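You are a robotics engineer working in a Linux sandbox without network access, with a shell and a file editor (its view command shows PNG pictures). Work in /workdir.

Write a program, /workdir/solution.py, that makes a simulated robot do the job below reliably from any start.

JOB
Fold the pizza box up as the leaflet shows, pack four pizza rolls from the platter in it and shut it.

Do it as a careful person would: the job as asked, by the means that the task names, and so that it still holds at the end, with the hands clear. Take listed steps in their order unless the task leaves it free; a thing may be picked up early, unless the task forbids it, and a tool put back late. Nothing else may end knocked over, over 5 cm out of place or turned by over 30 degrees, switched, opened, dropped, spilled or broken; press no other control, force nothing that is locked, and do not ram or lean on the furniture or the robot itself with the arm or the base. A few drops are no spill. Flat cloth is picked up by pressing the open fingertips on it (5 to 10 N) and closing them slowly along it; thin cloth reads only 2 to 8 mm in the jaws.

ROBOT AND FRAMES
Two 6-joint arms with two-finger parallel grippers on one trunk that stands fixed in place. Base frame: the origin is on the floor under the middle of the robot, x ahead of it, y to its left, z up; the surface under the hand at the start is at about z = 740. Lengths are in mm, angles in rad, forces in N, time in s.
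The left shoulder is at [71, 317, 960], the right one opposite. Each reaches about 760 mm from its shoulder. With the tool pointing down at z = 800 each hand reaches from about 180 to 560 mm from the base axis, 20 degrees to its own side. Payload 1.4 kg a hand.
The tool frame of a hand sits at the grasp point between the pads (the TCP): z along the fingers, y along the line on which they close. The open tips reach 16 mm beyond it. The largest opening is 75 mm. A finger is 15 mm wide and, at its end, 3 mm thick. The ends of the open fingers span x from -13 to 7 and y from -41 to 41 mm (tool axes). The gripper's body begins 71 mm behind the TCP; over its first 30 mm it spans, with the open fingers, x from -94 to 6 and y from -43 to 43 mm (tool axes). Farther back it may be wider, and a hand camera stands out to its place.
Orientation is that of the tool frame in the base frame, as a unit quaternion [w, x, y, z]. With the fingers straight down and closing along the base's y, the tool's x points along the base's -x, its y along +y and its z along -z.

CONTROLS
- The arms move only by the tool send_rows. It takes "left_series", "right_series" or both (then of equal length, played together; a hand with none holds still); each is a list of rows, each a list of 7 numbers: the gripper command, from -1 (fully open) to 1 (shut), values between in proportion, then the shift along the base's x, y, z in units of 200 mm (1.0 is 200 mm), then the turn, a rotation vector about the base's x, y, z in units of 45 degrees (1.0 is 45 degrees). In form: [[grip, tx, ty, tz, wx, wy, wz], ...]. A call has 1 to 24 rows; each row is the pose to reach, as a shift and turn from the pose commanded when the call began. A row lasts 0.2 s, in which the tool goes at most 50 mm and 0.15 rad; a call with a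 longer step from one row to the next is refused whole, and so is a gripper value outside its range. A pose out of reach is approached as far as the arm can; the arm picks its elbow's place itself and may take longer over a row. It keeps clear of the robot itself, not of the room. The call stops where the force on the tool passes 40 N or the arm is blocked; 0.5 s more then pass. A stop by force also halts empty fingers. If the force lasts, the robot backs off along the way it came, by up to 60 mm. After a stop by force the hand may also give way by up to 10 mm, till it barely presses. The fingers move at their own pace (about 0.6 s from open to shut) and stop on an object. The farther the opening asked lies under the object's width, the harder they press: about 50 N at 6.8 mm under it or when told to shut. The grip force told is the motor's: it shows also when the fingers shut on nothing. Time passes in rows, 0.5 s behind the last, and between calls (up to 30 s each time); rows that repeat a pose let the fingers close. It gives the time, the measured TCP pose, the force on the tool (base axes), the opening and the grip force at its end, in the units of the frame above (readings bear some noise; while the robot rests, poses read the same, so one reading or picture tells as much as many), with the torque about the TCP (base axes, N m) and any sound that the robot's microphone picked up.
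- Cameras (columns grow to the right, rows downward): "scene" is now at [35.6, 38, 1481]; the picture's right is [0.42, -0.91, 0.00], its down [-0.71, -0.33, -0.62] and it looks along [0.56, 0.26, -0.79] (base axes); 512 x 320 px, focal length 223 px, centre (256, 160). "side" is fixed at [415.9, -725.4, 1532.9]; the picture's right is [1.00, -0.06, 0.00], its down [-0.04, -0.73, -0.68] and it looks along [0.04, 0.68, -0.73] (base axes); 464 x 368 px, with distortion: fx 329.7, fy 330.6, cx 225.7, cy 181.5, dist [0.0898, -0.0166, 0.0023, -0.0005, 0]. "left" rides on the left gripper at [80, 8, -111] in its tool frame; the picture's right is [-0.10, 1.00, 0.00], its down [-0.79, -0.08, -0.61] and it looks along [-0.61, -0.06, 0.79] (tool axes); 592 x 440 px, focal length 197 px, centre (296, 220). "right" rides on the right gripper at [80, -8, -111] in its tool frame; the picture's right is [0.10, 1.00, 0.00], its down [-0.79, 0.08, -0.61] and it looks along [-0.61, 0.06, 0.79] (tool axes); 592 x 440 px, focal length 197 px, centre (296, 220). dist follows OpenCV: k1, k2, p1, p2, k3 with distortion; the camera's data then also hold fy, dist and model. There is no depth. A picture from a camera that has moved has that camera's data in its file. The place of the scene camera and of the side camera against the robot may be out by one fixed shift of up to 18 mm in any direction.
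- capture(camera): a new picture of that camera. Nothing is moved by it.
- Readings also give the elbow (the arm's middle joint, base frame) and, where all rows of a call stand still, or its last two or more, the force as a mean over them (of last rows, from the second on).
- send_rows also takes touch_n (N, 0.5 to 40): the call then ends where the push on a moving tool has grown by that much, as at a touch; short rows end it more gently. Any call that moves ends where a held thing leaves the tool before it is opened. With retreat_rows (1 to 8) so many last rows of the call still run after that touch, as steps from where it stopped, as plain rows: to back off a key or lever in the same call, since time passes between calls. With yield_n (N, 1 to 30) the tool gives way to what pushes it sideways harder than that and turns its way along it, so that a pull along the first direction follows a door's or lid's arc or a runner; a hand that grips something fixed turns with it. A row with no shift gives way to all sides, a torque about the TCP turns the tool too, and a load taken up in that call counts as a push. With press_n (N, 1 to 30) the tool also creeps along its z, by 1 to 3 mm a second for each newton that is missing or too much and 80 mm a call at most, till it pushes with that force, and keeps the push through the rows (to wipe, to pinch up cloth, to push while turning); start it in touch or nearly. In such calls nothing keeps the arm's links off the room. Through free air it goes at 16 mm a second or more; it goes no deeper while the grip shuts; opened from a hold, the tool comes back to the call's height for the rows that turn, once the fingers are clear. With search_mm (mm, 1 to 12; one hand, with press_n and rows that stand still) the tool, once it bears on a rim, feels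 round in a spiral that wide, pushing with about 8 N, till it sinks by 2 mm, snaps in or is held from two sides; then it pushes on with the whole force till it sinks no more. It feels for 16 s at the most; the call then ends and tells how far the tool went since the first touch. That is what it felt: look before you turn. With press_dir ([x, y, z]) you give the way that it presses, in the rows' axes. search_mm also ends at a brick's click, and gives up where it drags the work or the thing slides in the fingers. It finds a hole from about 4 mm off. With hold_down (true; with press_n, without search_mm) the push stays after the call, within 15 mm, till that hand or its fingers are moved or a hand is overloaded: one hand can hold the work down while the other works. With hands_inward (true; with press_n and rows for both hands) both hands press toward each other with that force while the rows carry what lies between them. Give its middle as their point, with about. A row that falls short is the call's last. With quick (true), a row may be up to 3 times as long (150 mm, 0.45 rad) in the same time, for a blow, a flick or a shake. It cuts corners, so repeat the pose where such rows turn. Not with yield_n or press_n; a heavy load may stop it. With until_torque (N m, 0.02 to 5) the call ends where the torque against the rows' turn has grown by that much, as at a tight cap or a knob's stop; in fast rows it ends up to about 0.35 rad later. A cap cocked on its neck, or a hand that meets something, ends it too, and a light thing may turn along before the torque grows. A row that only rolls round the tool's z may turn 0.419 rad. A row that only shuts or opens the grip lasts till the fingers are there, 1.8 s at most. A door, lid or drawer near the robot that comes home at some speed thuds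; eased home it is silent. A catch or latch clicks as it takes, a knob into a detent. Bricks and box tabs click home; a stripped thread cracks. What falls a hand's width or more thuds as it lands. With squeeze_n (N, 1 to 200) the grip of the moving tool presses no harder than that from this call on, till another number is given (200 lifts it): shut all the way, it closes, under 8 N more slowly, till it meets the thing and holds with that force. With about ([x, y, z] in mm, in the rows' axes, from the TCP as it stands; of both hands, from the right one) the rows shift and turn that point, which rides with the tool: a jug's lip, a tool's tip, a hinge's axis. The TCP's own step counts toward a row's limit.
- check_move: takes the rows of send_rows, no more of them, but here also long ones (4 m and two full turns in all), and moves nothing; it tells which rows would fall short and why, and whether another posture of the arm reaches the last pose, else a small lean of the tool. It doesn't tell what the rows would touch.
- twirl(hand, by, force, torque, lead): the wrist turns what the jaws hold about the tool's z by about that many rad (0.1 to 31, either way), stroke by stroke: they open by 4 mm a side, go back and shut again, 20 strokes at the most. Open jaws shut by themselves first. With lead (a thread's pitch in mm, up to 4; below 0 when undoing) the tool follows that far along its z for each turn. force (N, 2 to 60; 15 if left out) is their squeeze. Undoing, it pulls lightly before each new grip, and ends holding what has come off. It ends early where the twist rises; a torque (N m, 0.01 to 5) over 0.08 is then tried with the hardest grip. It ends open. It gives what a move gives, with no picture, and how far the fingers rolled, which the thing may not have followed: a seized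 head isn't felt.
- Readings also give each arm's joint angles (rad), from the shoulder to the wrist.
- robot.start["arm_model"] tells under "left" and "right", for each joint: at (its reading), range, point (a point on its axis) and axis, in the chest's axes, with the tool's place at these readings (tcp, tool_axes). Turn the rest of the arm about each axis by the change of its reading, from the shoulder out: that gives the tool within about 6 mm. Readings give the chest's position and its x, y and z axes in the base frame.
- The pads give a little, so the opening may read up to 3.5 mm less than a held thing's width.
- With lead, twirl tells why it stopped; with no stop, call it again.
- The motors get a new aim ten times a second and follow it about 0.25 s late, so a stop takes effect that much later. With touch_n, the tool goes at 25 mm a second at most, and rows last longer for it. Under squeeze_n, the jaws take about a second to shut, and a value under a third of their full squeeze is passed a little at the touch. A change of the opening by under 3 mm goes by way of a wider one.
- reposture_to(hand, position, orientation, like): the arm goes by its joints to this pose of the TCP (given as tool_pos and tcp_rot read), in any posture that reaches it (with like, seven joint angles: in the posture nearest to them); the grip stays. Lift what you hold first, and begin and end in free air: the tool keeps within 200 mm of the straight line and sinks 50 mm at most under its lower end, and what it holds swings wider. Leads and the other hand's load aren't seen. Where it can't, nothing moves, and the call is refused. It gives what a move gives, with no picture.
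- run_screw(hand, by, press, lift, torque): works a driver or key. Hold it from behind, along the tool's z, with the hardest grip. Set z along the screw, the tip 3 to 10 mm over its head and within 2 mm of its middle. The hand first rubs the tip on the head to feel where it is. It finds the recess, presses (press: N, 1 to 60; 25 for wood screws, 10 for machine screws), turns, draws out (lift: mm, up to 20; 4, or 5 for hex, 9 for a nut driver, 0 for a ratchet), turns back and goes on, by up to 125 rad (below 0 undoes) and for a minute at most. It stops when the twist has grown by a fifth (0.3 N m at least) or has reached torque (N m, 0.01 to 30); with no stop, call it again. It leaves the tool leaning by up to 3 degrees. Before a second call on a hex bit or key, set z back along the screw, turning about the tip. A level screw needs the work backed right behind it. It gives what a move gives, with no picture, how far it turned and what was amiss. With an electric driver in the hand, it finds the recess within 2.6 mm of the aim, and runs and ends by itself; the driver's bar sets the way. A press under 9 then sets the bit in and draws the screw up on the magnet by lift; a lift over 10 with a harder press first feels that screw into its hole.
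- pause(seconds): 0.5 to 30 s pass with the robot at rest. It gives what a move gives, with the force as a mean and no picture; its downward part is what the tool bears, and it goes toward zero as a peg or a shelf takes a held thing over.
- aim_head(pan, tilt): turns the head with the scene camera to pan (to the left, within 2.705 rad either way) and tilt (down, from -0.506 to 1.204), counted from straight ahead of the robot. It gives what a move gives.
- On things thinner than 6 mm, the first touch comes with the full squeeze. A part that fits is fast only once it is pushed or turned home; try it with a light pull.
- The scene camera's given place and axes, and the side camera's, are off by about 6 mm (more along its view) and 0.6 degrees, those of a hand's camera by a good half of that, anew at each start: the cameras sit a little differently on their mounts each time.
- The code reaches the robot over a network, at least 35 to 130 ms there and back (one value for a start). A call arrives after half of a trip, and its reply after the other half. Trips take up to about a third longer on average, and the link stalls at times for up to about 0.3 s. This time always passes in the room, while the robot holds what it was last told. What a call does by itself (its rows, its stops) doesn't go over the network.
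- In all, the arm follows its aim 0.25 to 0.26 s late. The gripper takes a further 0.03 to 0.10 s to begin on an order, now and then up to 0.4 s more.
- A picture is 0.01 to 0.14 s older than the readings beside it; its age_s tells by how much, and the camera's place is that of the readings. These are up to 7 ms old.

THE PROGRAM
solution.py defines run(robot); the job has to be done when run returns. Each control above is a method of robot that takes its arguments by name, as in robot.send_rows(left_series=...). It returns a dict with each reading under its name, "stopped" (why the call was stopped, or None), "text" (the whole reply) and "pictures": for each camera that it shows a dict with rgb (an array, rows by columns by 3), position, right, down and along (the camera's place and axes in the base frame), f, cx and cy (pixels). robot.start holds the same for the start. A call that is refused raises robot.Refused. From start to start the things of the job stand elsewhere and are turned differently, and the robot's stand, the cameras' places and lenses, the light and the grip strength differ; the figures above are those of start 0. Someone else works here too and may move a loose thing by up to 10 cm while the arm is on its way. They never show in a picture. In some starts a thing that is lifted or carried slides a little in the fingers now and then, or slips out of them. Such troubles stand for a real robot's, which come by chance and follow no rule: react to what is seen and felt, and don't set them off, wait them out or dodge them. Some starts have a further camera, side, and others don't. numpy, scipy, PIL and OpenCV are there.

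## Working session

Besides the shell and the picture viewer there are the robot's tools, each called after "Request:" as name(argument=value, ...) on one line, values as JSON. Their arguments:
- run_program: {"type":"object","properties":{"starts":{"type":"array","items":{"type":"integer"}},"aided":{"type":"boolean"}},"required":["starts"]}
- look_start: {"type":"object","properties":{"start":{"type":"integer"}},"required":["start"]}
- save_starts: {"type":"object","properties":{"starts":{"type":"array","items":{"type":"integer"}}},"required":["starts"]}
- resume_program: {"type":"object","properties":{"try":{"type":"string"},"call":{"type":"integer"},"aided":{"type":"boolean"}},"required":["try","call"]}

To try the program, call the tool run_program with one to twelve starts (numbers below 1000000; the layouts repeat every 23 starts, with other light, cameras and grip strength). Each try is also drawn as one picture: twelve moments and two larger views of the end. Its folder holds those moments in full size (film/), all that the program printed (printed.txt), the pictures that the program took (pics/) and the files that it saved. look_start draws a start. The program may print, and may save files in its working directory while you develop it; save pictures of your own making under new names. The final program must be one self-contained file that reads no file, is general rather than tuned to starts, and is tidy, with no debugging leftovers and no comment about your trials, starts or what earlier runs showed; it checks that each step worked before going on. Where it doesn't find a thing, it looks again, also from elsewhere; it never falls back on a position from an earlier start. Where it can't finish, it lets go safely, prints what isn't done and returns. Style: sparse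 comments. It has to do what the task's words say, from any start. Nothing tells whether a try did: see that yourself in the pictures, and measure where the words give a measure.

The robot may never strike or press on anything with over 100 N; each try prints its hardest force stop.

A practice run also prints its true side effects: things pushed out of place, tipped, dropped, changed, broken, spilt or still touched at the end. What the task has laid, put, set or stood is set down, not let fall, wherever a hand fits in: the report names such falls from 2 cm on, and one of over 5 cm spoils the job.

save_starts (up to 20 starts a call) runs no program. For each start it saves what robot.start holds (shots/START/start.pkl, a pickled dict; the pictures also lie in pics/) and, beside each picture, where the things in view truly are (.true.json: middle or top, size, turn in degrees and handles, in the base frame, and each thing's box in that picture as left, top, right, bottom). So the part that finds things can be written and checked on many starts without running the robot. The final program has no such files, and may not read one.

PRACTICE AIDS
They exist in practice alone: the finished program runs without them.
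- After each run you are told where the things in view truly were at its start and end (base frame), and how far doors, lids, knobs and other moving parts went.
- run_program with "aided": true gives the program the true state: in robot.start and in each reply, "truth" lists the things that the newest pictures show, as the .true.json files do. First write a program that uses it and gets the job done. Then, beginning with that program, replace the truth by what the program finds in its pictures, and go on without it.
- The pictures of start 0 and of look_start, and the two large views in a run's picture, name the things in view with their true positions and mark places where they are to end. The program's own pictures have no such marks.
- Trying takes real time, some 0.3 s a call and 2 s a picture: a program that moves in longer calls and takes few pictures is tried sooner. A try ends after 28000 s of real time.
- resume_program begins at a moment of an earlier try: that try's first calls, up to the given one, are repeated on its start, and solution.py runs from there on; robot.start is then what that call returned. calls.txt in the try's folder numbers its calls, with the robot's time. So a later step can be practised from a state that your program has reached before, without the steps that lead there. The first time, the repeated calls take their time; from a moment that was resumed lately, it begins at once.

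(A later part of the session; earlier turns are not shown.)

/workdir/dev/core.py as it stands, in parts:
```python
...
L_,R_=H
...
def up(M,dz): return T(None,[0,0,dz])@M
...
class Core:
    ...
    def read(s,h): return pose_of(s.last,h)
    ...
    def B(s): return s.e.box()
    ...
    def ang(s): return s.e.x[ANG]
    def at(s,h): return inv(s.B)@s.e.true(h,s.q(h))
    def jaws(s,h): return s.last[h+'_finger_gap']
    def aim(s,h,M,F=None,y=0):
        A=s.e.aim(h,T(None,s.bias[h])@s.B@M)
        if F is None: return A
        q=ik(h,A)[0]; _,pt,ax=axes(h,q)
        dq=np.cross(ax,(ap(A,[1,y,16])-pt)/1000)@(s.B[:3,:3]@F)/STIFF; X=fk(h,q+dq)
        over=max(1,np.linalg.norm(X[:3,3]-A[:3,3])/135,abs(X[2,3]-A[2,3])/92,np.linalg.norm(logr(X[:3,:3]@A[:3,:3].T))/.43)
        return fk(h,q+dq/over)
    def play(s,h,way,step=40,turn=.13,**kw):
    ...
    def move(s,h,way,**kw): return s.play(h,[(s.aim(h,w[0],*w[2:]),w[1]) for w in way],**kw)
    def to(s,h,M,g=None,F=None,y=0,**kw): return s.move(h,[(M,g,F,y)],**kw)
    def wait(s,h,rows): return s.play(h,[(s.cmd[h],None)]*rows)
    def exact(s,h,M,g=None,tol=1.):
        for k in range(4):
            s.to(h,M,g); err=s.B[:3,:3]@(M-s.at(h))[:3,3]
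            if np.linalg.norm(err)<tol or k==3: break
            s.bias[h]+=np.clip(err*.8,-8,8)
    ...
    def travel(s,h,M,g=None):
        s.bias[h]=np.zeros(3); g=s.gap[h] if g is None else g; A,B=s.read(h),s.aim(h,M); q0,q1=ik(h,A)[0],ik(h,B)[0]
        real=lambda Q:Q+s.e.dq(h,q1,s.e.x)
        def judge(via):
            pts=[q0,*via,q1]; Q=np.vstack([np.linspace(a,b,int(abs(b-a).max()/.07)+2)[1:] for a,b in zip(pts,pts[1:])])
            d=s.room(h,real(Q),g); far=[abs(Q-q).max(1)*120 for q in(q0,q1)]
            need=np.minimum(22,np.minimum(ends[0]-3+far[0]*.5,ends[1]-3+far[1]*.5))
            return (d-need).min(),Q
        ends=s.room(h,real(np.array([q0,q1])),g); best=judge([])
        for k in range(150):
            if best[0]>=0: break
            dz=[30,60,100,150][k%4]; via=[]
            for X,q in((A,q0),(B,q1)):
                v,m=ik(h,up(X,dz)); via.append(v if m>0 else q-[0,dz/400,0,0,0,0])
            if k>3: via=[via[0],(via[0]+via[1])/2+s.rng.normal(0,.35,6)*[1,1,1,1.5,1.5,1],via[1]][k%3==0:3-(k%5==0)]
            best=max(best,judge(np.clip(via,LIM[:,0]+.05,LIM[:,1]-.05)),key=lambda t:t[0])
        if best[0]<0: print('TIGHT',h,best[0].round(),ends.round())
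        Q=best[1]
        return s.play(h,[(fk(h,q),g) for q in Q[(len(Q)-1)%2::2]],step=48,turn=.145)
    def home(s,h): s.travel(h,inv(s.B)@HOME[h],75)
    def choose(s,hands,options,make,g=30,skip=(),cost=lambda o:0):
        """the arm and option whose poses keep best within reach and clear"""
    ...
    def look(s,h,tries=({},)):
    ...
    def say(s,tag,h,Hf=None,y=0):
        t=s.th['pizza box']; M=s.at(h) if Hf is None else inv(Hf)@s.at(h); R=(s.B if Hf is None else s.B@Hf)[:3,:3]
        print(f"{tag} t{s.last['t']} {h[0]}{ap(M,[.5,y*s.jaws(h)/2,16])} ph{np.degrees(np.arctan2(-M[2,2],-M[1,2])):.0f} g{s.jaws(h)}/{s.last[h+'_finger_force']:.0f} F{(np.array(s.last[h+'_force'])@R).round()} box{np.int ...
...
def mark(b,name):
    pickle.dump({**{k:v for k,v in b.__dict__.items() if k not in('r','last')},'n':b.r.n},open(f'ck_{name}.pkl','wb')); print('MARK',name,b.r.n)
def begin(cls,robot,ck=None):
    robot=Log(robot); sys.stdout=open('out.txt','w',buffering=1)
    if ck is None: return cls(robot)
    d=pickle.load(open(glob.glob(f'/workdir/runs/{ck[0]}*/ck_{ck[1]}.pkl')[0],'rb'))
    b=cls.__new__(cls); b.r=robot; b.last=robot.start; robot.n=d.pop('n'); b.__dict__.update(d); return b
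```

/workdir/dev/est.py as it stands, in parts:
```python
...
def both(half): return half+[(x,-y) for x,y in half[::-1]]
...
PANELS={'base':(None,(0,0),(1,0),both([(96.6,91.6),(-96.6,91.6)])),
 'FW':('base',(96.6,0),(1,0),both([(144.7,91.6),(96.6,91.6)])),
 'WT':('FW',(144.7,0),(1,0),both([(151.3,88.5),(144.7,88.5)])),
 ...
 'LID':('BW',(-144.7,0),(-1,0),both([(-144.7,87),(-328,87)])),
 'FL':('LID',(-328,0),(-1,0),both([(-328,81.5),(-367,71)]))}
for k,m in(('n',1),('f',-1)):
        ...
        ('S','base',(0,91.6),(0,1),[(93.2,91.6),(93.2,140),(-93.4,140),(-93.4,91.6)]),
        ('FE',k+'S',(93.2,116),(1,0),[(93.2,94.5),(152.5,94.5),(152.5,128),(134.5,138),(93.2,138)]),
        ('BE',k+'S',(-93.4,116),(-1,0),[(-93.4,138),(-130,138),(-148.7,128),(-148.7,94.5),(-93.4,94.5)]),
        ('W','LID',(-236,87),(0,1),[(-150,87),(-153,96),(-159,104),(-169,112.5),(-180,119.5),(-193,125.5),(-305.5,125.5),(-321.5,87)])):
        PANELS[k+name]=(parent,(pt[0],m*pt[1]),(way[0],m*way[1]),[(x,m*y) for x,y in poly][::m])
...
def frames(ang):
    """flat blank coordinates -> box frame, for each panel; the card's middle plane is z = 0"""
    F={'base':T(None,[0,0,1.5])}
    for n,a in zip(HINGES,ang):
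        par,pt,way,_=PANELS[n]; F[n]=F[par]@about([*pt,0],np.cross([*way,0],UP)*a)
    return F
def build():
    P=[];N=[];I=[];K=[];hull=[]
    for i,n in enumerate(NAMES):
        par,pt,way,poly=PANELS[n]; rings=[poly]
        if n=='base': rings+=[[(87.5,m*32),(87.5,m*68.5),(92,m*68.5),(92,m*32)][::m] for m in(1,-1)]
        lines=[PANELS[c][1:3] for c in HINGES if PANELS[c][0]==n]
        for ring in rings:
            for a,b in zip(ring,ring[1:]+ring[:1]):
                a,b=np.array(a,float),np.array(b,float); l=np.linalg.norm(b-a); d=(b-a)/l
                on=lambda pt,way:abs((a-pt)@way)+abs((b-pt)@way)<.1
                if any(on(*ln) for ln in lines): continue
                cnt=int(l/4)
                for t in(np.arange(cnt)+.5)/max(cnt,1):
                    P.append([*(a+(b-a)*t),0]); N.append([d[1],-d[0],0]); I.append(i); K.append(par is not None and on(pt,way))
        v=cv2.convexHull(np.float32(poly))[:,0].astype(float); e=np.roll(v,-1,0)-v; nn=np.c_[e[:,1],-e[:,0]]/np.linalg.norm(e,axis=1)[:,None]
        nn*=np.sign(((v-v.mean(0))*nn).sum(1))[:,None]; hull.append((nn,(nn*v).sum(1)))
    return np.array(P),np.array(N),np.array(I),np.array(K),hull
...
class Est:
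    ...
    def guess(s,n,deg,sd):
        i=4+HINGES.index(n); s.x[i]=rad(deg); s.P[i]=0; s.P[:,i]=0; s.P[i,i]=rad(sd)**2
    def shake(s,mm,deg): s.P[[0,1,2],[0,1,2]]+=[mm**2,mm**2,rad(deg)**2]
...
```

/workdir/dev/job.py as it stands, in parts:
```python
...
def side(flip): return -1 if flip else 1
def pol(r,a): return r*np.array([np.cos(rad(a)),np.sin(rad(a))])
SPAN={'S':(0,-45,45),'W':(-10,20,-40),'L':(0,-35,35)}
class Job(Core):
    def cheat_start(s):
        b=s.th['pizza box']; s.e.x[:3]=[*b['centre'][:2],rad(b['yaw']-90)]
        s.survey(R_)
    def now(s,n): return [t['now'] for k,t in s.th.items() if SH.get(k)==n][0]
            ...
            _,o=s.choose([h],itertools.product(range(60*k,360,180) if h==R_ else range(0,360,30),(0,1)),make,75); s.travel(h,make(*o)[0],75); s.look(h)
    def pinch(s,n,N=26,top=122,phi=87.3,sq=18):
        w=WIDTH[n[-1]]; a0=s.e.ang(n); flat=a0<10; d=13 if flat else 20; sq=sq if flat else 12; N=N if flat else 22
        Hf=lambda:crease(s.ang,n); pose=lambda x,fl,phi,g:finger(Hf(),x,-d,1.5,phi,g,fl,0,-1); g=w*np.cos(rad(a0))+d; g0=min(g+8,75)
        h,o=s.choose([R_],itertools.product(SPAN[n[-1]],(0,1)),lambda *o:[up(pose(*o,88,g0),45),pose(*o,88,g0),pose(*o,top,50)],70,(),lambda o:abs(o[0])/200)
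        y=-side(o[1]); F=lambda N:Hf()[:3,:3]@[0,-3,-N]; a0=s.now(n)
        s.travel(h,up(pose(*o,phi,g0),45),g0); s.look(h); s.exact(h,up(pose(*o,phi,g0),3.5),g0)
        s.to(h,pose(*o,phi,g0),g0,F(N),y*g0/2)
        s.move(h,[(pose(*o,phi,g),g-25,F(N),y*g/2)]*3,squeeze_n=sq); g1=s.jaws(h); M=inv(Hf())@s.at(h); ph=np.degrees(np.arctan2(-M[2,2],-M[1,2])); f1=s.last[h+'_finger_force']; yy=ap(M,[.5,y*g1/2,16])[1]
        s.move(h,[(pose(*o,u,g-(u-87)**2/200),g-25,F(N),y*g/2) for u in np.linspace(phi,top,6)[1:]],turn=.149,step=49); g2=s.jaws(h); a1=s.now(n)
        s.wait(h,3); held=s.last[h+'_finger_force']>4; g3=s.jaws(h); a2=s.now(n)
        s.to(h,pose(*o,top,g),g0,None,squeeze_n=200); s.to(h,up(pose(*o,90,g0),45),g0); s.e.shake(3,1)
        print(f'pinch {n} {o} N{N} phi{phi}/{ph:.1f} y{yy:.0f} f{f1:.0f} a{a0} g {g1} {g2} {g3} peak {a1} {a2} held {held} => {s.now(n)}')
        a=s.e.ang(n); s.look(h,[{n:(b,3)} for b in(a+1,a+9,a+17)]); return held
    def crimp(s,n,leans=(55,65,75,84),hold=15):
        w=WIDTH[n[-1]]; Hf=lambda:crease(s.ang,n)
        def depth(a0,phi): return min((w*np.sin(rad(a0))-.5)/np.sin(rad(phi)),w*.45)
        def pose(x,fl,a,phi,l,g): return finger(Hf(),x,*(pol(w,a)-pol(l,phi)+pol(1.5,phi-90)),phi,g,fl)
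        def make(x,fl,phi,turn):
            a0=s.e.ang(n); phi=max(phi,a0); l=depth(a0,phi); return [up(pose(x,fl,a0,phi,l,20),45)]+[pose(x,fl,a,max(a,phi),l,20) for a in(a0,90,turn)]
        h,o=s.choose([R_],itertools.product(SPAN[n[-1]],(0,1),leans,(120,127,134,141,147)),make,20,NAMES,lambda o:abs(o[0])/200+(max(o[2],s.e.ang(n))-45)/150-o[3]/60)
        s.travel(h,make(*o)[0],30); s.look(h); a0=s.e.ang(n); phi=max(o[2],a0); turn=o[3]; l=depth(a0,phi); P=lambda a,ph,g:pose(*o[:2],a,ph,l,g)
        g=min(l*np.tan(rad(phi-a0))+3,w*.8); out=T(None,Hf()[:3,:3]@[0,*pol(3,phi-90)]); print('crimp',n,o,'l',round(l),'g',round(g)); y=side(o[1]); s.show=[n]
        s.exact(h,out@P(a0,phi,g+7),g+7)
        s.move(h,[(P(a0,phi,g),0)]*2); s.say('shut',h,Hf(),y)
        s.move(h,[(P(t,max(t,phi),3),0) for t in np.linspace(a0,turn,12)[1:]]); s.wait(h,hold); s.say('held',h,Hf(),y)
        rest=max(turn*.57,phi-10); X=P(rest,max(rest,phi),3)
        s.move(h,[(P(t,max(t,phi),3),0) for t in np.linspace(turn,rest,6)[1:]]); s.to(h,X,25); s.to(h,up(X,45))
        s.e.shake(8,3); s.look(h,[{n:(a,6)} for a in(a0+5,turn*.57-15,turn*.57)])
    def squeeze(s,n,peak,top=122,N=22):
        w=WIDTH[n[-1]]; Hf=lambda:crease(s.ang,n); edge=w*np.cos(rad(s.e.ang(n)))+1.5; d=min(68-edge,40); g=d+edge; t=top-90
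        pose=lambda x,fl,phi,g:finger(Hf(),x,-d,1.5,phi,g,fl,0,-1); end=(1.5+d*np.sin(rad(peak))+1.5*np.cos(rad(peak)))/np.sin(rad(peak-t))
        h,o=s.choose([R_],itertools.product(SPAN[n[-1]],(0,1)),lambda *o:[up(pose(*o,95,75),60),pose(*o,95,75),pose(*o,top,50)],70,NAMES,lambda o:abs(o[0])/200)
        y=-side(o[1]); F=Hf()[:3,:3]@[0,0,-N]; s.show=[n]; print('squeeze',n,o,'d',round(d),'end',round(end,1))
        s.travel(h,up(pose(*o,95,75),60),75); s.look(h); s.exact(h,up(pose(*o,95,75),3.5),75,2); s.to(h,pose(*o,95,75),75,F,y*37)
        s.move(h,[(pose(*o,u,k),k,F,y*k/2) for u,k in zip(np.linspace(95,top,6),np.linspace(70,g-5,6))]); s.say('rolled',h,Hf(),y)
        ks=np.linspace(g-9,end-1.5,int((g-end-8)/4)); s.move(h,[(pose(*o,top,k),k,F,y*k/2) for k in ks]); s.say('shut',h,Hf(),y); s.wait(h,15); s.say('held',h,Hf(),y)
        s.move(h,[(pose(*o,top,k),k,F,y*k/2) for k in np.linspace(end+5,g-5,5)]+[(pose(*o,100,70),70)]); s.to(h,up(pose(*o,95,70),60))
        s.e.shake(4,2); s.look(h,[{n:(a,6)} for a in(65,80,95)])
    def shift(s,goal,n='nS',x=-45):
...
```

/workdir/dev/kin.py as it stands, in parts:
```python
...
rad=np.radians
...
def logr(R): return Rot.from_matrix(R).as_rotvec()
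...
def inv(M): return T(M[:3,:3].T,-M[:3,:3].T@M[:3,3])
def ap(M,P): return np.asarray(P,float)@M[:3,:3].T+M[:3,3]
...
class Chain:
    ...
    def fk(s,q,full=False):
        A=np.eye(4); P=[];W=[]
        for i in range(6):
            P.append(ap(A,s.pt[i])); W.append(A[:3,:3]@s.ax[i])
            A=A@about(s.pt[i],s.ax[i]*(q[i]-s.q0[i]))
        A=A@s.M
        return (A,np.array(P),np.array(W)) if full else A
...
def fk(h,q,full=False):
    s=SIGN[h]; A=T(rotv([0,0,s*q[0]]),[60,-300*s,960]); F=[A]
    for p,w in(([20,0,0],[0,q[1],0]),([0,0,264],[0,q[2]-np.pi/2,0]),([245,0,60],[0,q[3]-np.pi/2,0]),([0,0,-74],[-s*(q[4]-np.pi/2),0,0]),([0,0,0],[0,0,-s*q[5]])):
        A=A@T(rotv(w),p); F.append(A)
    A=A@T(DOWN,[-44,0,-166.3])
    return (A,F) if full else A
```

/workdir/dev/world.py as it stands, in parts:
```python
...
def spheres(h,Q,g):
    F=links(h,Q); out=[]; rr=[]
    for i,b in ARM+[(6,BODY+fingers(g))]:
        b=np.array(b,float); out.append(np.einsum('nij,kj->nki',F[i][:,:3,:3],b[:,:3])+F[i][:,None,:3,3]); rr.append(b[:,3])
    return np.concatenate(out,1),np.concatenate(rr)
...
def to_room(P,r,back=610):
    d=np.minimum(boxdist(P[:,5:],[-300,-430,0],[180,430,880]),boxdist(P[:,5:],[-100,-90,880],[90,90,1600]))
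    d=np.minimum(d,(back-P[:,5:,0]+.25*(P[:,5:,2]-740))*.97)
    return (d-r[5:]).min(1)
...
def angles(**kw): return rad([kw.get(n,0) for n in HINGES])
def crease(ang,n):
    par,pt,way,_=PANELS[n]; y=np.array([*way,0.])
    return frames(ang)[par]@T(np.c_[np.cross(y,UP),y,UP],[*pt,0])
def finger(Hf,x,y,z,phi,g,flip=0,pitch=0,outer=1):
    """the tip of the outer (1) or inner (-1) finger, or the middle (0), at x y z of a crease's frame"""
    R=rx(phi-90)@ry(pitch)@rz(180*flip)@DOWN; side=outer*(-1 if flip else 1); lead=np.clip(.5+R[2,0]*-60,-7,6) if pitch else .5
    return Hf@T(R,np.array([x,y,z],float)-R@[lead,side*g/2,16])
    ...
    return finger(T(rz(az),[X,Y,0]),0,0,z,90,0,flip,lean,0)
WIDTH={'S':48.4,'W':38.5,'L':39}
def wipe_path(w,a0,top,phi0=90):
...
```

```bash
cd /workdir; python3 - <<'E'
s=open('dev/est.py').read()
s=s.replace("(-193,125.5),(-305.5,125.5)","(-196,126.8),(-305,126.8)").replace("both([(144.7,91.6),(96.6,91.6)])","both([(144.7,92.5),(96.6,92.5)])")
s=s.replace("[(93.2,94.5),(152.5,94.5),(152.5,128),(134.5,138),(93.2,138)]","[(93.2,94.9),(152.5,94.9),(152.5,127.3),(133.5,137.9),(93.2,137.9)]").replace("(-148.7,128),(-148.7,94.5),(-93.4,94.5)","(-149,127.5),(-149,94.7),(-93.4,94.7)")
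s=s.replace("(92,m*68.5),(92,m*32)","(91.4,m*68.5),(91.4,m*32)").replace("(-367,71)","(-367.3,71)")
open('dev/est.py','w').write(s)
s=open('dev/world.py').read()
s=s.replace("WIDTH={'S':48.4,'W':38.5,'L':39}","WIDTH={'S':48.3,'W':39.8,'L':39.3}")
open('dev/world.py','w').write(s)
s=open('dev/core.py').read()
s=s.replace("""        return s.play(h,[(fk(h,q),g) for q in Q[(len(Q)-1)%2::2]],step=48,turn=.145)
""","""        s.resync(h); ok=s.play(h,[(fk(h,q),g) for q in Q[(len(Q)-1)%2::2]],step=48,turn=.145)
        if s.resync(h): ok=s.play(h,[(B,g)])
        return ok
    def resync(s,h):
        D=inv(s.cmd[h])@s.read(h)
        if np.linalg.norm(D[:3,3])<11 and np.linalg.norm(logr(D[:3,:3]))<.05: return False
        print('RESYNC',D[:3,3]); s.cmd[h]=s.read(h); return True
""").replace("/135,abs(X[2,3]-A[2,3])/92,np.linalg.norm(logr(X[:3,:3]@A[:3,:3].T))/.43)","/105,abs(X[2,3]-A[2,3])/75,np.linalg.norm(logr(X[:3,:3]@A[:3,:3].T))/.36)")
open('dev/core.py','w').write(s)
s=open('dev/job.py').read()
s=s[:s.index("    def pinch(")]+'''    def pinch(s,n,N=21,top=120,phi=86,sq=13,d=16):
        w=WIDTH[n[-1]]; a0=s.e.ang(n)
        Hf=lambda:crease(s.ang,n); pose=lambda x,fl,phi,g:finger(Hf(),x,-d,1.5,phi,g,fl,0,-1); g=w*np.cos(rad(a0))+d; g0=min(g+6,75)
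        h,o=s.choose([R_],itertools.product(SPAN[n[-1]],(0,1)),lambda *o:[up(pose(*o,88,g0),45),pose(*o,88,g0),pose(*o,top,50)],70,(),lambda o:abs(o[0])/200)
        y=-side(o[1]); F=lambda k:Hf()[:3,:3]@[0,-3*k,-N*k]; a0=s.now(n)
        def st():
            M=inv(Hf())@s.at(h); return f"{np.degrees(np.arctan2(-M[2,2],-M[1,2])):.1f} {ap(M,[.5,y*s.jaws(h)/2,16])[1:]} g{s.jaws(h)}/{s.last[h+'_finger_force']:.0f} F{(np.array(s.last[h+'_force'])@(s.B@Hf())[:3,:3]).round()[1:]}"
        s.travel(h,up(pose(*o,phi,g0),45),g0); s.look(h); s.exact(h,up(pose(*o,phi,g0),10),g0); held=False; log=[]
        if s.move(h,[(up(pose(*o,phi,g0),4),g0)]+[(pose(*o,phi,g0),g0,F(k),y*g0/2) for k in(0,.15,.4,.7,1)]):
            log.append(st())
            if s.move(h,[(pose(*o,phi,g),g-25,F(1),y*g/2)]*3,squeeze_n=sq):
                log.append(st())
                if s.move(h,[(pose(*o,u,g-(u-87)**2/200),g-25,F(1),y*g/2) for u in np.linspace(phi,top,6)[1:]],turn=.149,step=49): s.wait(h,2)
                held=s.last[h+'_finger_force']>4; log.append(f'g{s.jaws(h)} a{s.now(n)}')
        s.to(h,s.at(h),g0,None,squeeze_n=200); s.to(h,up(pose(*o,90,g0),45),g0); s.e.shake(3,1)
        print(f'pinch {n} {o} N{N} sq{sq} phi{phi} a{a0}',' | '.join(log),'=>',s.now(n))
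        a=s.e.ang(n); s.look(h,[{n:(b,3)} for b in(a+1,a+9,a+17)]); return held
'''+s[s.index("    def crimp("):]
open('dev/job.py','w').write(s)
E
cat > dev/exp.py <<'E'
from job import *
def run(robot):
    s=begin(Job,robot); s.cheat_start()
    for n in('nS','fS','fW','FL','nW'):
        for phi in(86,85,87,84):
            s.pinch(n,phi=phi)
            if s.now(n)>4: break
E
```

```text
(no output)
```

Request:
run_program(starts=[35,58], aided=true)

```text
start 35: the program ran to its end; ended at 139 s after 112 calls; force stops 0; side effects: none; picture: runs/038_start35/film.png
truly, at the start (base frame, mm): pizza box middle [390.0, -195.0, 741.0], turned -178.0 degrees; pizza roll middle [379.0, 193.0, 754.0], turned -41.0 degrees; pizza box inside top [390.0, -197.0, 743.0], turned -178.0 degrees; pizza roll middle [506.0, 207.0, 754.0], turned -161.0 degrees; pizza roll middle [441.0, 264.0, 754.0], turned 119.0 degrees; pizza roll middle [444.0, 136.0, 754.0], turned 39.0 degrees; pizza box right front ear middle [270.0, -76.0, 741.0], turned to -0.0 degrees (shut 90.0, open 0.0); pizza box right side middle [274.0, -199.0, 741.0], turned to 0.0 degrees (shut 90.0, open 0.0); pizza box front wall middle [386.0, -74.0, 741.0], turned to -0.0 degrees (shut 90.0, open 0.0); pizza box wall top middle [385.0, -47.0, 741.0], turned to -0.0 degrees (shut 90.0, open 0.0); pizza box inner wall middle [384.0, -20.0, 741.0], turned to 0.0 degrees (shut 90.0, open 0.0); pizza box right back ear middle [278.0, -319.0, 741.0], turned to 0.0 degrees (shut 90.0, open 0.0); pizza box left front ear middle [501.0, -69.0, 741.0], turned to -0.0 degrees (shut 90.0, open 0.0); pizza box back wall middle [394.0, -316.0, 741.0], turned to -0.0 degrees (shut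 90.0, open 0.0); pizza box left side middle [505.0, -192.0, 741.0], turned to 0.0 degrees (shut 90.0, open 0.0); platter middle [443.0, 200.0, 745.0], turned -41.0 degrees
truly, at the end (base frame, mm): pizza box middle [388.0, -199.0, 742.0], turned -178.0 degrees; pizza roll middle [379.0, 193.0, 754.0], turned -41.0 degrees; pizza box inside top [388.0, -201.0, 743.0], turned -178.0 degrees; pizza roll middle [506.0, 207.0, 754.0], turned -161.0 degrees; pizza roll middle [441.0, 264.0, 754.0], turned 119.0 degrees; pizza roll middle [444.0, 136.0, 754.0], turned 39.0 degrees; pizza box right lid wing middle [291.0, -442.0, 745.0], turned to 10.4 degrees (shut 90.0, open 0.0); pizza box lid middle [397.0, -435.0, 741.0], turned to 0.1 degrees (shut 90.0, open 0.0); pizza box right back ear middle [277.0, -323.0, 746.0], turned to 0.3 degrees (shut 90.0, open 0.0); pizza box lid flap middle [400.0, -546.0, 745.0], turned to 9.4 degrees (shut 90.0, open 0.0); pizza box back wall middle [392.0, -320.0, 742.0], turned to -0.1 degrees (shut 90.0, open 0.0); pizza box left lid wing middle [502.0, -435.0, 742.0], turned to 0.9 degrees (shut 90.0, open 0.0); pizza box right side middle [273.0, -203.0, 746.0], turned to 9.9 degrees (shut 90.0, open 0.0); pizza box left back ear middle [508.0, -315.0, 745.0], turned to 0.2 degrees (shut 90.0, open 0.0); platter middle [443.0, 200.0, 745.0], turned -41.0 degrees; pizza box left side middle [503.0, -195.0, 745.0], turned to 8.1 degrees (shut 90.0, open 0.0)
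truly, parts that move: pizza box right front ear turns from 90 (shut) to 0 (open) degrees: -0 at the start, -0 to -0 on the way, 0 at the end; pizza box right side turns from 90 (shut) to 0 (open) degrees: 0 at the start, 0 to 9.9 on the way, 9.9 at the end; pizza box front wall turns from 90 (shut) to 0 (open) degrees: -0 at the start, -0 to 0.1 on the way, 0 at the end; pizza box wall top turns from 90 (shut) to 0 (open) degrees: -0 at the start, -0 to -0 on the way, -0 at the end; pizza box inner wall turns from 90 (shut) to 0 (open) degrees: 0 at the start, 0 to 0 on the way, -0 at the end; pizza box right back ear turns from 90 (shut) to 0 (open) degrees: 0 at the start, 0 to 0.3 on the way, 0.3 at the end; pizza box left front ear turns from 90 (shut) to 0 (open) degrees: -0 at the start, -0 to -0 on the way, 0 at the end; pizza box back wall turns from 90 (shut) to 0 (open) degrees: -0 at the start, -0.1 to 0.1 on the way, -0.1 at the end

start 58: the program ran to its end; ended at 100 s after 76 calls; force stops 0; side effects: none; picture: runs/038_start58/film.png
truly, at the start (base frame, mm): pizza box middle [390.0, -195.0, 741.0], turned -178.0 degrees; pizza roll middle [379.0, 193.0, 754.0], turned -41.0 degrees; pizza box inside top [390.0, -197.0, 743.0], turned -178.0 degrees; pizza roll middle [506.0, 207.0, 754.0], turned -161.0 degrees; pizza roll middle [441.0, 264.0, 754.0], turned 119.0 degrees; pizza roll middle [444.0, 136.0, 754.0], turned 39.0 degrees; pizza box right front ear middle [270.0, -76.0, 741.0], turned to -0.0 degrees (shut 90.0, open 0.0); pizza box right side middle [274.0, -199.0, 741.0], turned to 0.0 degrees (shut 90.0, open 0.0); pizza box front wall middle [386.0, -74.0, 741.0], turned to -0.0 degrees (shut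 90.0, open 0.0); pizza box wall top middle [385.0, -47.0, 741.0], turned to -0.0 degrees (shut 90.0, open 0.0); pizza box inner wall middle [384.0, -20.0, 741.0], turned to 0.0 degrees (shut 90.0, open 0.0); platter middle [443.0, 200.0, 745.0], turned -41.0 degrees; pizza box right back ear middle [278.0, -319.0, 741.0], turned to 0.0 degrees (shut 90.0, open 0.0); pizza box left front ear middle [501.0, -69.0, 741.0], turned to -0.0 degrees (shut 90.0, open 0.0); pizza box back wall middle [394.0, -316.0, 741.0], turned to -0.0 degrees (shut 90.0, open 0.0); pizza box left side middle [505.0, -192.0, 741.0], turned to 0.0 degrees (shut 90.0, open 0.0)
truly, at the end (base frame, mm): pizza box middle [391.0, -191.0, 742.0], turned -178.0 degrees; pizza roll middle [379.0, 193.0, 754.0], turned -41.0 degrees; pizza box inside top [391.0, -193.0, 743.0], turned -178.0 degrees; pizza roll middle [506.0, 207.0, 754.0], turned -161.0 degrees; pizza roll middle [441.0, 264.0, 754.0], turned 119.0 degrees; pizza roll middle [444.0, 136.0, 754.0], turned 39.0 degrees; pizza box right lid wing middle [294.0, -434.0, 745.0], turned to 9.5 degrees (shut 90.0, open 0.0); pizza box lid middle [400.0, -427.0, 741.0], turned to 0.0 degrees (shut 90.0, open 0.0); pizza box right back ear middle [281.0, -315.0, 747.0], turned to 0.1 degrees (shut 90.0, open 0.0); pizza box lid flap middle [404.0, -537.0, 747.0], turned to 17.4 degrees (shut 90.0, open 0.0); pizza box back wall middle [395.0, -312.0, 742.0], turned to -0.0 degrees (shut 90.0, open 0.0); pizza box left lid wing middle [505.0, -426.0, 746.0], turned to 12.6 degrees (shut 90.0, open 0.0); pizza box right side middle [276.0, -195.0, 747.0], turned to 13.8 degrees (shut 90.0, open 0.0); pizza box left back ear middle [510.0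, -307.0, 746.0], turned to 0.0 degrees (shut 90.0, open 0.0); platter middle [443.0, 200.0, 745.0], turned -41.0 degrees; pizza box left side middle [506.0, -187.0, 746.0], turned to 11.4 degrees (shut 90.0, open 0.0)
truly, parts that move: pizza box right front ear turns from 90 (shut) to 0 (open) degrees: -0 at the start, -0 to -0 on the way, 0 at the end; pizza box right side turns from 90 (shut) to 0 (open) degrees: 0 at the start, 0 to 13.8 on the way, 13.8 at the end; pizza box front wall turns from 90 (shut) to 0 (open) degrees: -0 at the start, -0 to 0.1 on the way, 0 at the end; pizza box wall top turns from 90 (shut) to 0 (open) degrees: -0 at the start, -0 to -0 on the way, 0 at the end; pizza box inner wall turns from 90 (shut) to 0 (open) degrees: 0 at the start, 0 to 0 on the way, -0 at the end; pizza box right back ear turns from 90 (shut) to 0 (open) degrees: 0 at the start, 0 to 0.1 on the way, 0.1 at the end; pizza box left front ear turns from 90 (shut) to 0 (open) degrees: -0 at the start, -0 to -0 on the way, 0 at the end; pizza box back wall turns from 90 (shut) to 0 (open) degrees: -0 at the start, -0.1 to 0.1 on the way, -0 at the end
```

```bash
cd /workdir; dev/o 038_start35; dev/o 038_start58
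```

```text
NO EYE
pinch nS (0, 0) N21 sq13 phi86 a0.0 87.1 [-13.8   2.9] g69.7/0 F[-2. 22.] | 87.8 [-9.2  1.7] g62.6/8 F[ 2. 32.] | g38.4 a9.9 => 9.9
pinch fS (0, 1) N21 sq13 phi86 a0.0 86.6 [-14.9   1.3] g70.0/0 F[-1. 21.] | 87.4 [-8.3  0.2] g58.7/7 F[ 6. 20.] | g39.4 a8.1 => 8.1
pinch fW (-10, 1) N21 sq13 phi86 a0.0 86.5 [-17.2   0.2] g61.9/0 F[-0. 21.] | 86.8 [-12.6  -0.9] g51.8/13 F[ 0. 20.] | g30.6 a0.2 => 0.2
   > 63.8 ['stopped in row 5 (right hand): the arm was blocked (hand on something outside); the commanded pose is now the measured one']
pinch fW (-10, 1) N21 sq13 phi85 a0.2 85.1 [-16.1   2.5] g61.1/0 F[-6. 23.] | 86.8 [-4.1 -0.2] g44.9/5 F[ 4. 19.] | g30.6 a0.9 => 0.9
pinch fW (-10, 1) N21 sq13 phi87 a0.9 85.4 [-17.2   2. ] g61.2/0 F[-5. 22.] | 86.5 [-7.9  0. ] g48.5/1 F[-2. 24.] | g30.7 a1.0 => 1.0
   > 90.8 ['stopped in row 5 (right hand): the arm was blocked (hand on something outside); the commanded pose is now the measured one']
pinch fW (-10, 1) N21 sq13 phi84 a1.0 82.6 [-15.6   4.8] g61.1/0 F[-0. 23.] | 85.2 [ 9.3 -0.2] g32.4/3 F[-2. 21.] | g32.2 a0.5 => 0.5
  look 16 r [257, 258, 246] (258, 1.0, 1.2) hand [0.1 0.2 0.5] box [-1.2 -0.3 -0.2] fW:9/0
RESYNC [-0.4 11.2  5.2]
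  look 17 r [215] (221, 0.95, 1.9) hand [-1.   1.1 -0.6] box [-0.3 -0.6  0. ] fW:7/0
pinch FL (0, 1) N21 sq13 phi86 a0.2 87.2 [-16.2   0.7] g61.9/0 F[ 1. 19.] | 87.0 [-13.4   0.5] g54.1/14 F[ 4. 20.] | g29.0 a9.4 => 9.4
  look 18 r [185, 192, 191] (196, 0.97, 1.9) hand [ 0.2  0.  -0.1] box [-0.1 -3.2 -0. ] FL:10/9 fW:5/1
pinch nW (-10, 1) N21 sq13 phi86 a0.1 86.8 [-14.5   2.2] g60.7/0 F[-1. 22.] | 87.4 [-9.2  1.5] g52.2/10 F[ 0. 20.] | g29.8 a0.3 => 0.3
pinch nW (-10, 1) N21 sq13 phi85 a0.3 86.0 [-15.3   3.3] g61.4/0 F[-1. 20.] | 87.3 [-6.1  1.1] g49.9/7 F[ 1. 23.] | g29.5 a10.4 => 10.4
pinch nS (0, 0) N21 sq13 phi86 a0.0 86.7 [-13.9   3.3] g69.6/0 F[-0. 23.] | 87.6 [-6.1  1.5] g57.4/5 F[ 1. 20.] | g38.9 a13.8 => 13.8
pinch fS (0, 1) N21 sq13 phi86 a-0.0 86.2 [-16.2   2.3] g69.6/0 F[-1. 22.] | 87.5 [-8.6  0.7] g58.5/12 F[ 7. 20.] | g38.5 a11.4 => 11.4
pinch fW (-10, 1) N21 sq13 phi86 a0.0 86.3 [-16.2   0.6] g61.0/0 F[-1. 21.] | 86.8 [-11.5  -0.7] g51.4/13 F[-1. 20.] | g30.0 a2.8 => 2.8
   > 62.3 ['stopped in row 5 (right hand): the arm was blocked (hand on something outside); the commanded pose is now the measured one']
pinch fW (-10, 1) N21 sq13 phi85 a2.8 85.3 [-15.9   1.6] g61.4/0 F[-2. 22.] | 86.6 [-5.2 -0.8] g46.2/6 F[-1. 20.] | g31.4 a12.6 => 12.6
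  look 12 r [221, 221, 220] (222, 0.99, 0.1) hand [-0.6  0.1  0.2] box [ 0.4 -0.5  0. ] fW:3/13
RESYNC [-1.  11.7  5.6]
  look 13 r [225] (227, 0.99, 3.9) hand [-0.4  1.3 -0.3] box [ 0.1 -0.9 -0.1] fW:8/13
pinch FL (0, 1) N21 sq13 phi86 a0.3 87.0 [-16.3   0. ] g61.4/0 F[ 0. 19.] | 86.8 [-12.6  -0.1] g53.3/8 F[ 3. 19.] | g30.0 a17.4 => 17.4
  look 14 r [175, 199, 198] (201, 0.99, 4.5) hand [-0.2 -0.9  0.1] box [-0.7  4.8 -0. ] FL:12/17 fW:9/13
pinch nW (-10, 1) N21 sq13 phi86 a0.1 86.9 [-14.4   1.8] g60.7/0 F[-1. 21.] | 87.5 [-9.4  0.7] g51.8/8 F[ 0. 17.] | g30.0 a9.5 => 9.5
```

```bash
cd /workdir; cat > tmp/fe.py <<'E'
import sys; sys.path.insert(0,'/workdir/dev')
from job import *
ang=angles()
def best(h,B,n,xs,pitches=(0,)):
    Hf=B@crease(ang,n); out=0
    for x,fl,p in itertools.product(xs,(0,1),pitches):
        top=0
        for a in range(80,152,3):
            q,m=ik(h,finger(Hf,x,*pol(28,a),a,3,fl,p))
            P,r=spheres(h,q,3)
            if m<.06 or to_room(P,r)[0]<8 or (P[0,:-NF,2]-r[:-NF]).min()<744: break
            top=a
        out=max(out,top)
    return out
for x in(340,390,440):
  for y in(-80,-160,-240,-320):
    print(x,y,' | '.join(' '.join(f"{best(h,T(rz(90+yaw),[x,y,740]),n,xs):3d}" for h,n,xs in((R_,'nS',(-45,0,45)),(L_,'nS',(-45,0,45)),(R_,'nW',(-40,-10,20)))) for yaw in(-40,-20,0,20,40)))
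E
python3 tmp/fe.py
```

```text
340 -80 149 116   0 | 143   0   0 |   0   0   0 | 134 110 134 | 131   0 119
340 -160 149 107   0 | 143   0   0 |   0   0 137 | 137   0 131 | 140   0 122
340 -240 146  95   0 | 146   0   0 |   0   0 137 | 143   0 131 | 140   0 122
340 -320 143  80   0 | 143   0 137 |   0   0 131 | 143   0 125 | 146   0 116
390 -80 149 110   0 | 137 110   0 | 128 113 134 | 125 116 125 | 125   0 107
390 -160 149 101   0 | 137  95   0 | 134  89 134 | 131   0 122 | 134   0 107
390 -240 146  89   0 | 137   0 137 | 134   0 128 | 134   0 119 | 137   0 107
390 -320 140   0   0 | 137   0 134 | 134   0 125 | 140   0 113 | 143   0  92
440 -80 140 104   0 | 128 110 140 | 122 101 125 | 119  98 116 | 119   0  89
440 -160 140  92   0 | 128  89 137 | 128   0 125 | 122   0 113 | 128   0  89
440 -240 137  80   0 | 134   0 134 | 128   0 125 | 128   0 110 | 131   0  89
440 -320 131   0   0 | 131   0 128 | 128   0 116 | 131   0  98 | 134   0   0
```

```bash
cd /workdir; python3 - <<'E'
s=open('dev/job.py').read()
s=s.replace("def pinch(s,n,N=21,top=120,phi=86,sq=13,d=16):\n        w=WIDTH[n[-1]]; a0=s.e.ang(n)","def pinch(s,n,N=21,top=118,phi=86,sq=13):\n        w=WIDTH[n[-1]]; a0=s.e.ang(n); d=min(68-w,22)")
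s=s.replace("y=-side(o[1]); F=Hf()[:3,:3]@[0,0,-N]; s.show=[n]","y=-side(o[1]); F=Hf()[:3,:3]@[0,-2,-N]; F2=Hf()[:3,:3]@[0,-6,-N]; s.show=[n]")
s=s.replace("s.exact(h,up(pose(*o,95,75),3.5),75,2); s.to(h,pose(*o,95,75),75,F,y*37)","s.exact(h,up(pose(*o,95,75),10),75,2); s.move(h,[(pose(*o,95,75),75,F*k,y*37) for k in(0,.3,.65,1)])")
s=s.replace("s.move(h,[(pose(*o,top,k),k,F,y*k/2) for k in ks])","s.move(h,[(pose(*o,top,k),k,F2,y*k/2) for k in ks])")
s+='''    def fold(s,n,goal):
        for phi in(86,85.2,86.8,86,84.5,87.5,86,85.2):
            if s.pinch(n,phi=phi) or n[-1]=='S' and s.e.ang(n)>16: break
        if s.e.ang(n)<16: s.e.guess(n,17,3)
        s.crimp(n)
        for peak in(155,163):
            if s.e.ang(n)<goal: s.squeeze(n,peak)
    def ear(s,n):
        m=1 if n[0]=='n' else -1; e=1 if n[1]=='F' else -1
        def pose(fl,a):
            c=ap(frames(s.ang)[n[0]+'S'],[e*93.3,m*123,0]); R=rz(90-90*e-m*e*a)
            return T(R@rz(180*fl)@DOWN,c+R@[36,0,16])
        make=lambda fl,top:[up(pose(fl,s.e.ang(n)),40)]+[pose(fl,a) for a in np.linspace(s.e.ang(n),top,7)]
        h,(fl,top)=s.choose([R_],itertools.product((0,1),(166,155,140,125,110)),make,20,NAMES,lambda o:-o[1]/50)
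        s.travel(h,make(fl,top)[0],30); s.look(h); a0=s.e.ang(n); s.exact(h,pose(fl,a0),26,1.5); s.move(h,[(pose(fl,a0),0)]*2); s.show=[n,n[0]+'S']
        s.move(h,[(pose(fl,a),0) for a in np.linspace(a0,top,int((top-a0)/8)+2)[1:]],turn=.149); s.wait(h,8); s.say(f'{n} {fl} {top}',h); rest=top*.52
        s.move(h,[(pose(fl,a),0) for a in np.linspace(top,rest,int((top-rest)/8)+2)[1:]],turn=.149); s.to(h,pose(fl,rest),26); s.to(h,up(pose(fl,rest),40))
        s.e.shake(5,3); s.look(h,[{n:(a,7),n[0]+'S':(s.e.ang(n[0]+'S'),2)} for a in(a0+3,rest-14,rest)]); print('ear',n,s.e.ang(n).round(),s.now(n))
'''
open('dev/job.py','w').write(s)
E
cat > dev/exp.py <<'E'
from job import *
def run(robot):
    s=begin(Job,robot); s.cheat_start()
    s.fold('nS',82); mark(s,'nS'); s.shift(T(rz(90),[385,-195,740])); s.fold('fS',80); mark(s,'fS')
    for n in('nFE','fFE','fBE','nBE'):
        for k in range(3):
            s.ear(n)
            if s.e.ang(n)>76: break
    mark(s,'ears')
    for n in('fW','nW','FL'): s.fold(n,80); mark(s,n)
E
```

```text
(no output)
```

Request:
run_program(starts=[58], aided=true)

```text
start 58: the program ran to its end; ended at 511 s after 356 calls; force stops 1, the hardest at 40 N; side effects: none; picture: runs/039_start58/film.png
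truly, at the start (base frame, mm): pizza box middle [390.0, -195.0, 741.0], turned -178.0 degrees; pizza roll middle [379.0, 193.0, 754.0], turned -41.0 degrees; pizza box inside top [390.0, -197.0, 743.0], turned -178.0 degrees; pizza roll middle [506.0, 207.0, 754.0], turned -161.0 degrees; pizza roll middle [441.0, 264.0, 754.0], turned 119.0 degrees; pizza roll middle [444.0, 136.0, 754.0], turned 39.0 degrees; pizza box right front ear middle [270.0, -76.0, 741.0], turned to -0.0 degrees (shut 90.0, open 0.0); pizza box right side middle [274.0, -199.0, 741.0], turned to 0.0 degrees (shut 90.0, open 0.0); pizza box front wall middle [386.0, -74.0, 741.0], turned to -0.0 degrees (shut 90.0, open 0.0); pizza box wall top middle [385.0, -47.0, 741.0], turned to -0.0 degrees (shut 90.0, open 0.0); pizza box inner wall middle [384.0, -20.0, 741.0], turned to 0.0 degrees (shut 90.0, open 0.0); platter middle [443.0, 200.0, 745.0], turned -41.0 degrees; pizza box right back ear middle [278.0, -319.0, 741.0], turned to 0.0 degrees (shut 90.0, open 0.0); pizza box left front ear middle [501.0, -69.0, 741.0], turned to -0.0 degrees (shut 90.0, open 0.0); pizza box back wall middle [394.0, -316.0, 741.0], turned to -0.0 degrees (shut 90.0, open 0.0); pizza box left side middle [505.0, -192.0, 741.0], turned to 0.0 degrees (shut 90.0, open 0.0)
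truly, at the end (base frame, mm): pizza box middle [470.0, -132.0, 744.0], turned 171.0 degrees; pizza roll middle [379.0, 193.0, 754.0], turned -41.0 degrees; pizza box inside top [469.0, -134.0, 745.0], turned 171.0 degrees; pizza roll middle [506.0, 207.0, 754.0], turned -161.0 degrees; pizza roll middle [441.0, 264.0, 754.0], turned 119.0 degrees; pizza roll middle [444.0, 136.0, 754.0], turned 39.0 degrees; pizza box lid flap middle [419.0, -455.0, 761.0], turned to 91.5 degrees (shut 90.0, open 0.0); pizza box lid middle [433.0, -366.0, 741.0], turned to 0.3 degrees (shut 90.0, open 0.0); pizza box left lid wing middle [520.0, -382.0, 760.0], turned to 83.8 degrees (shut 90.0, open 0.0); pizza box right lid wing middle [329.0, -353.0, 749.0], turned to 22.7 degrees (shut 90.0, open 0.0); pizza box back wall middle [451.0, -251.0, 742.0], turned to 1.0 degrees (shut 90.0, open 0.0); pizza box left back ear middle [524.0, -244.0, 770.0], turned to 72.9 degrees (shut 90.0, open 0.0); pizza box right back ear middle [388.0, -217.0, 769.0], turned to 83.6 degrees (shut 90.0, open 0.0); platter middle [443.0, 200.0, 745.0], turned -41.0 degrees; pizza box right side middle [376.0, -118.0, 768.0], turned to 83.1 degrees (shut 90.0, open 0.0); pizza box left side middle [564.0, -148.0, 768.0], turned to 79.1 degrees (shut 90.0, open 0.0)
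truly, parts that move: pizza box right front ear turns from 90 (shut) to 0 (open) degrees: -0 at the start, -13.6 to 163.7 on the way, 84.5 at the end; pizza box right side turns from 90 (shut) to 0 (open) degrees: 0 at the start, 0 to 142.7 on the way, 83.1 at the end; pizza box front wall turns from 90 (shut) to 0 (open) degrees: -0 at the start, -0 to 5.2 on the way, 0.2 at the end; pizza box wall top turns from 90 (shut) to 0 (open) degrees: -0 at the start, -0.1 to 0.4 on the way, 0.4 at the end; pizza box inner wall turns from 90 (shut) to 0 (open) degrees: 0 at the start, 0 to 0.5 on the way, 0.5 at the end; pizza box right back ear turns from 90 (shut) to 0 (open) degrees: 0 at the start, -13.9 to 162.4 on the way, 83.6 at the end; pizza box left front ear turns from 90 (shut) to 0 (open) degrees: -0 at the start, -17.8 to 155.7 on the way, 89.1 at the end; pizza box back wall turns from 90 (shut) to 0 (open) degrees: -0 at the start, -0.3 to 2.5 on the way, 1 at the end
```

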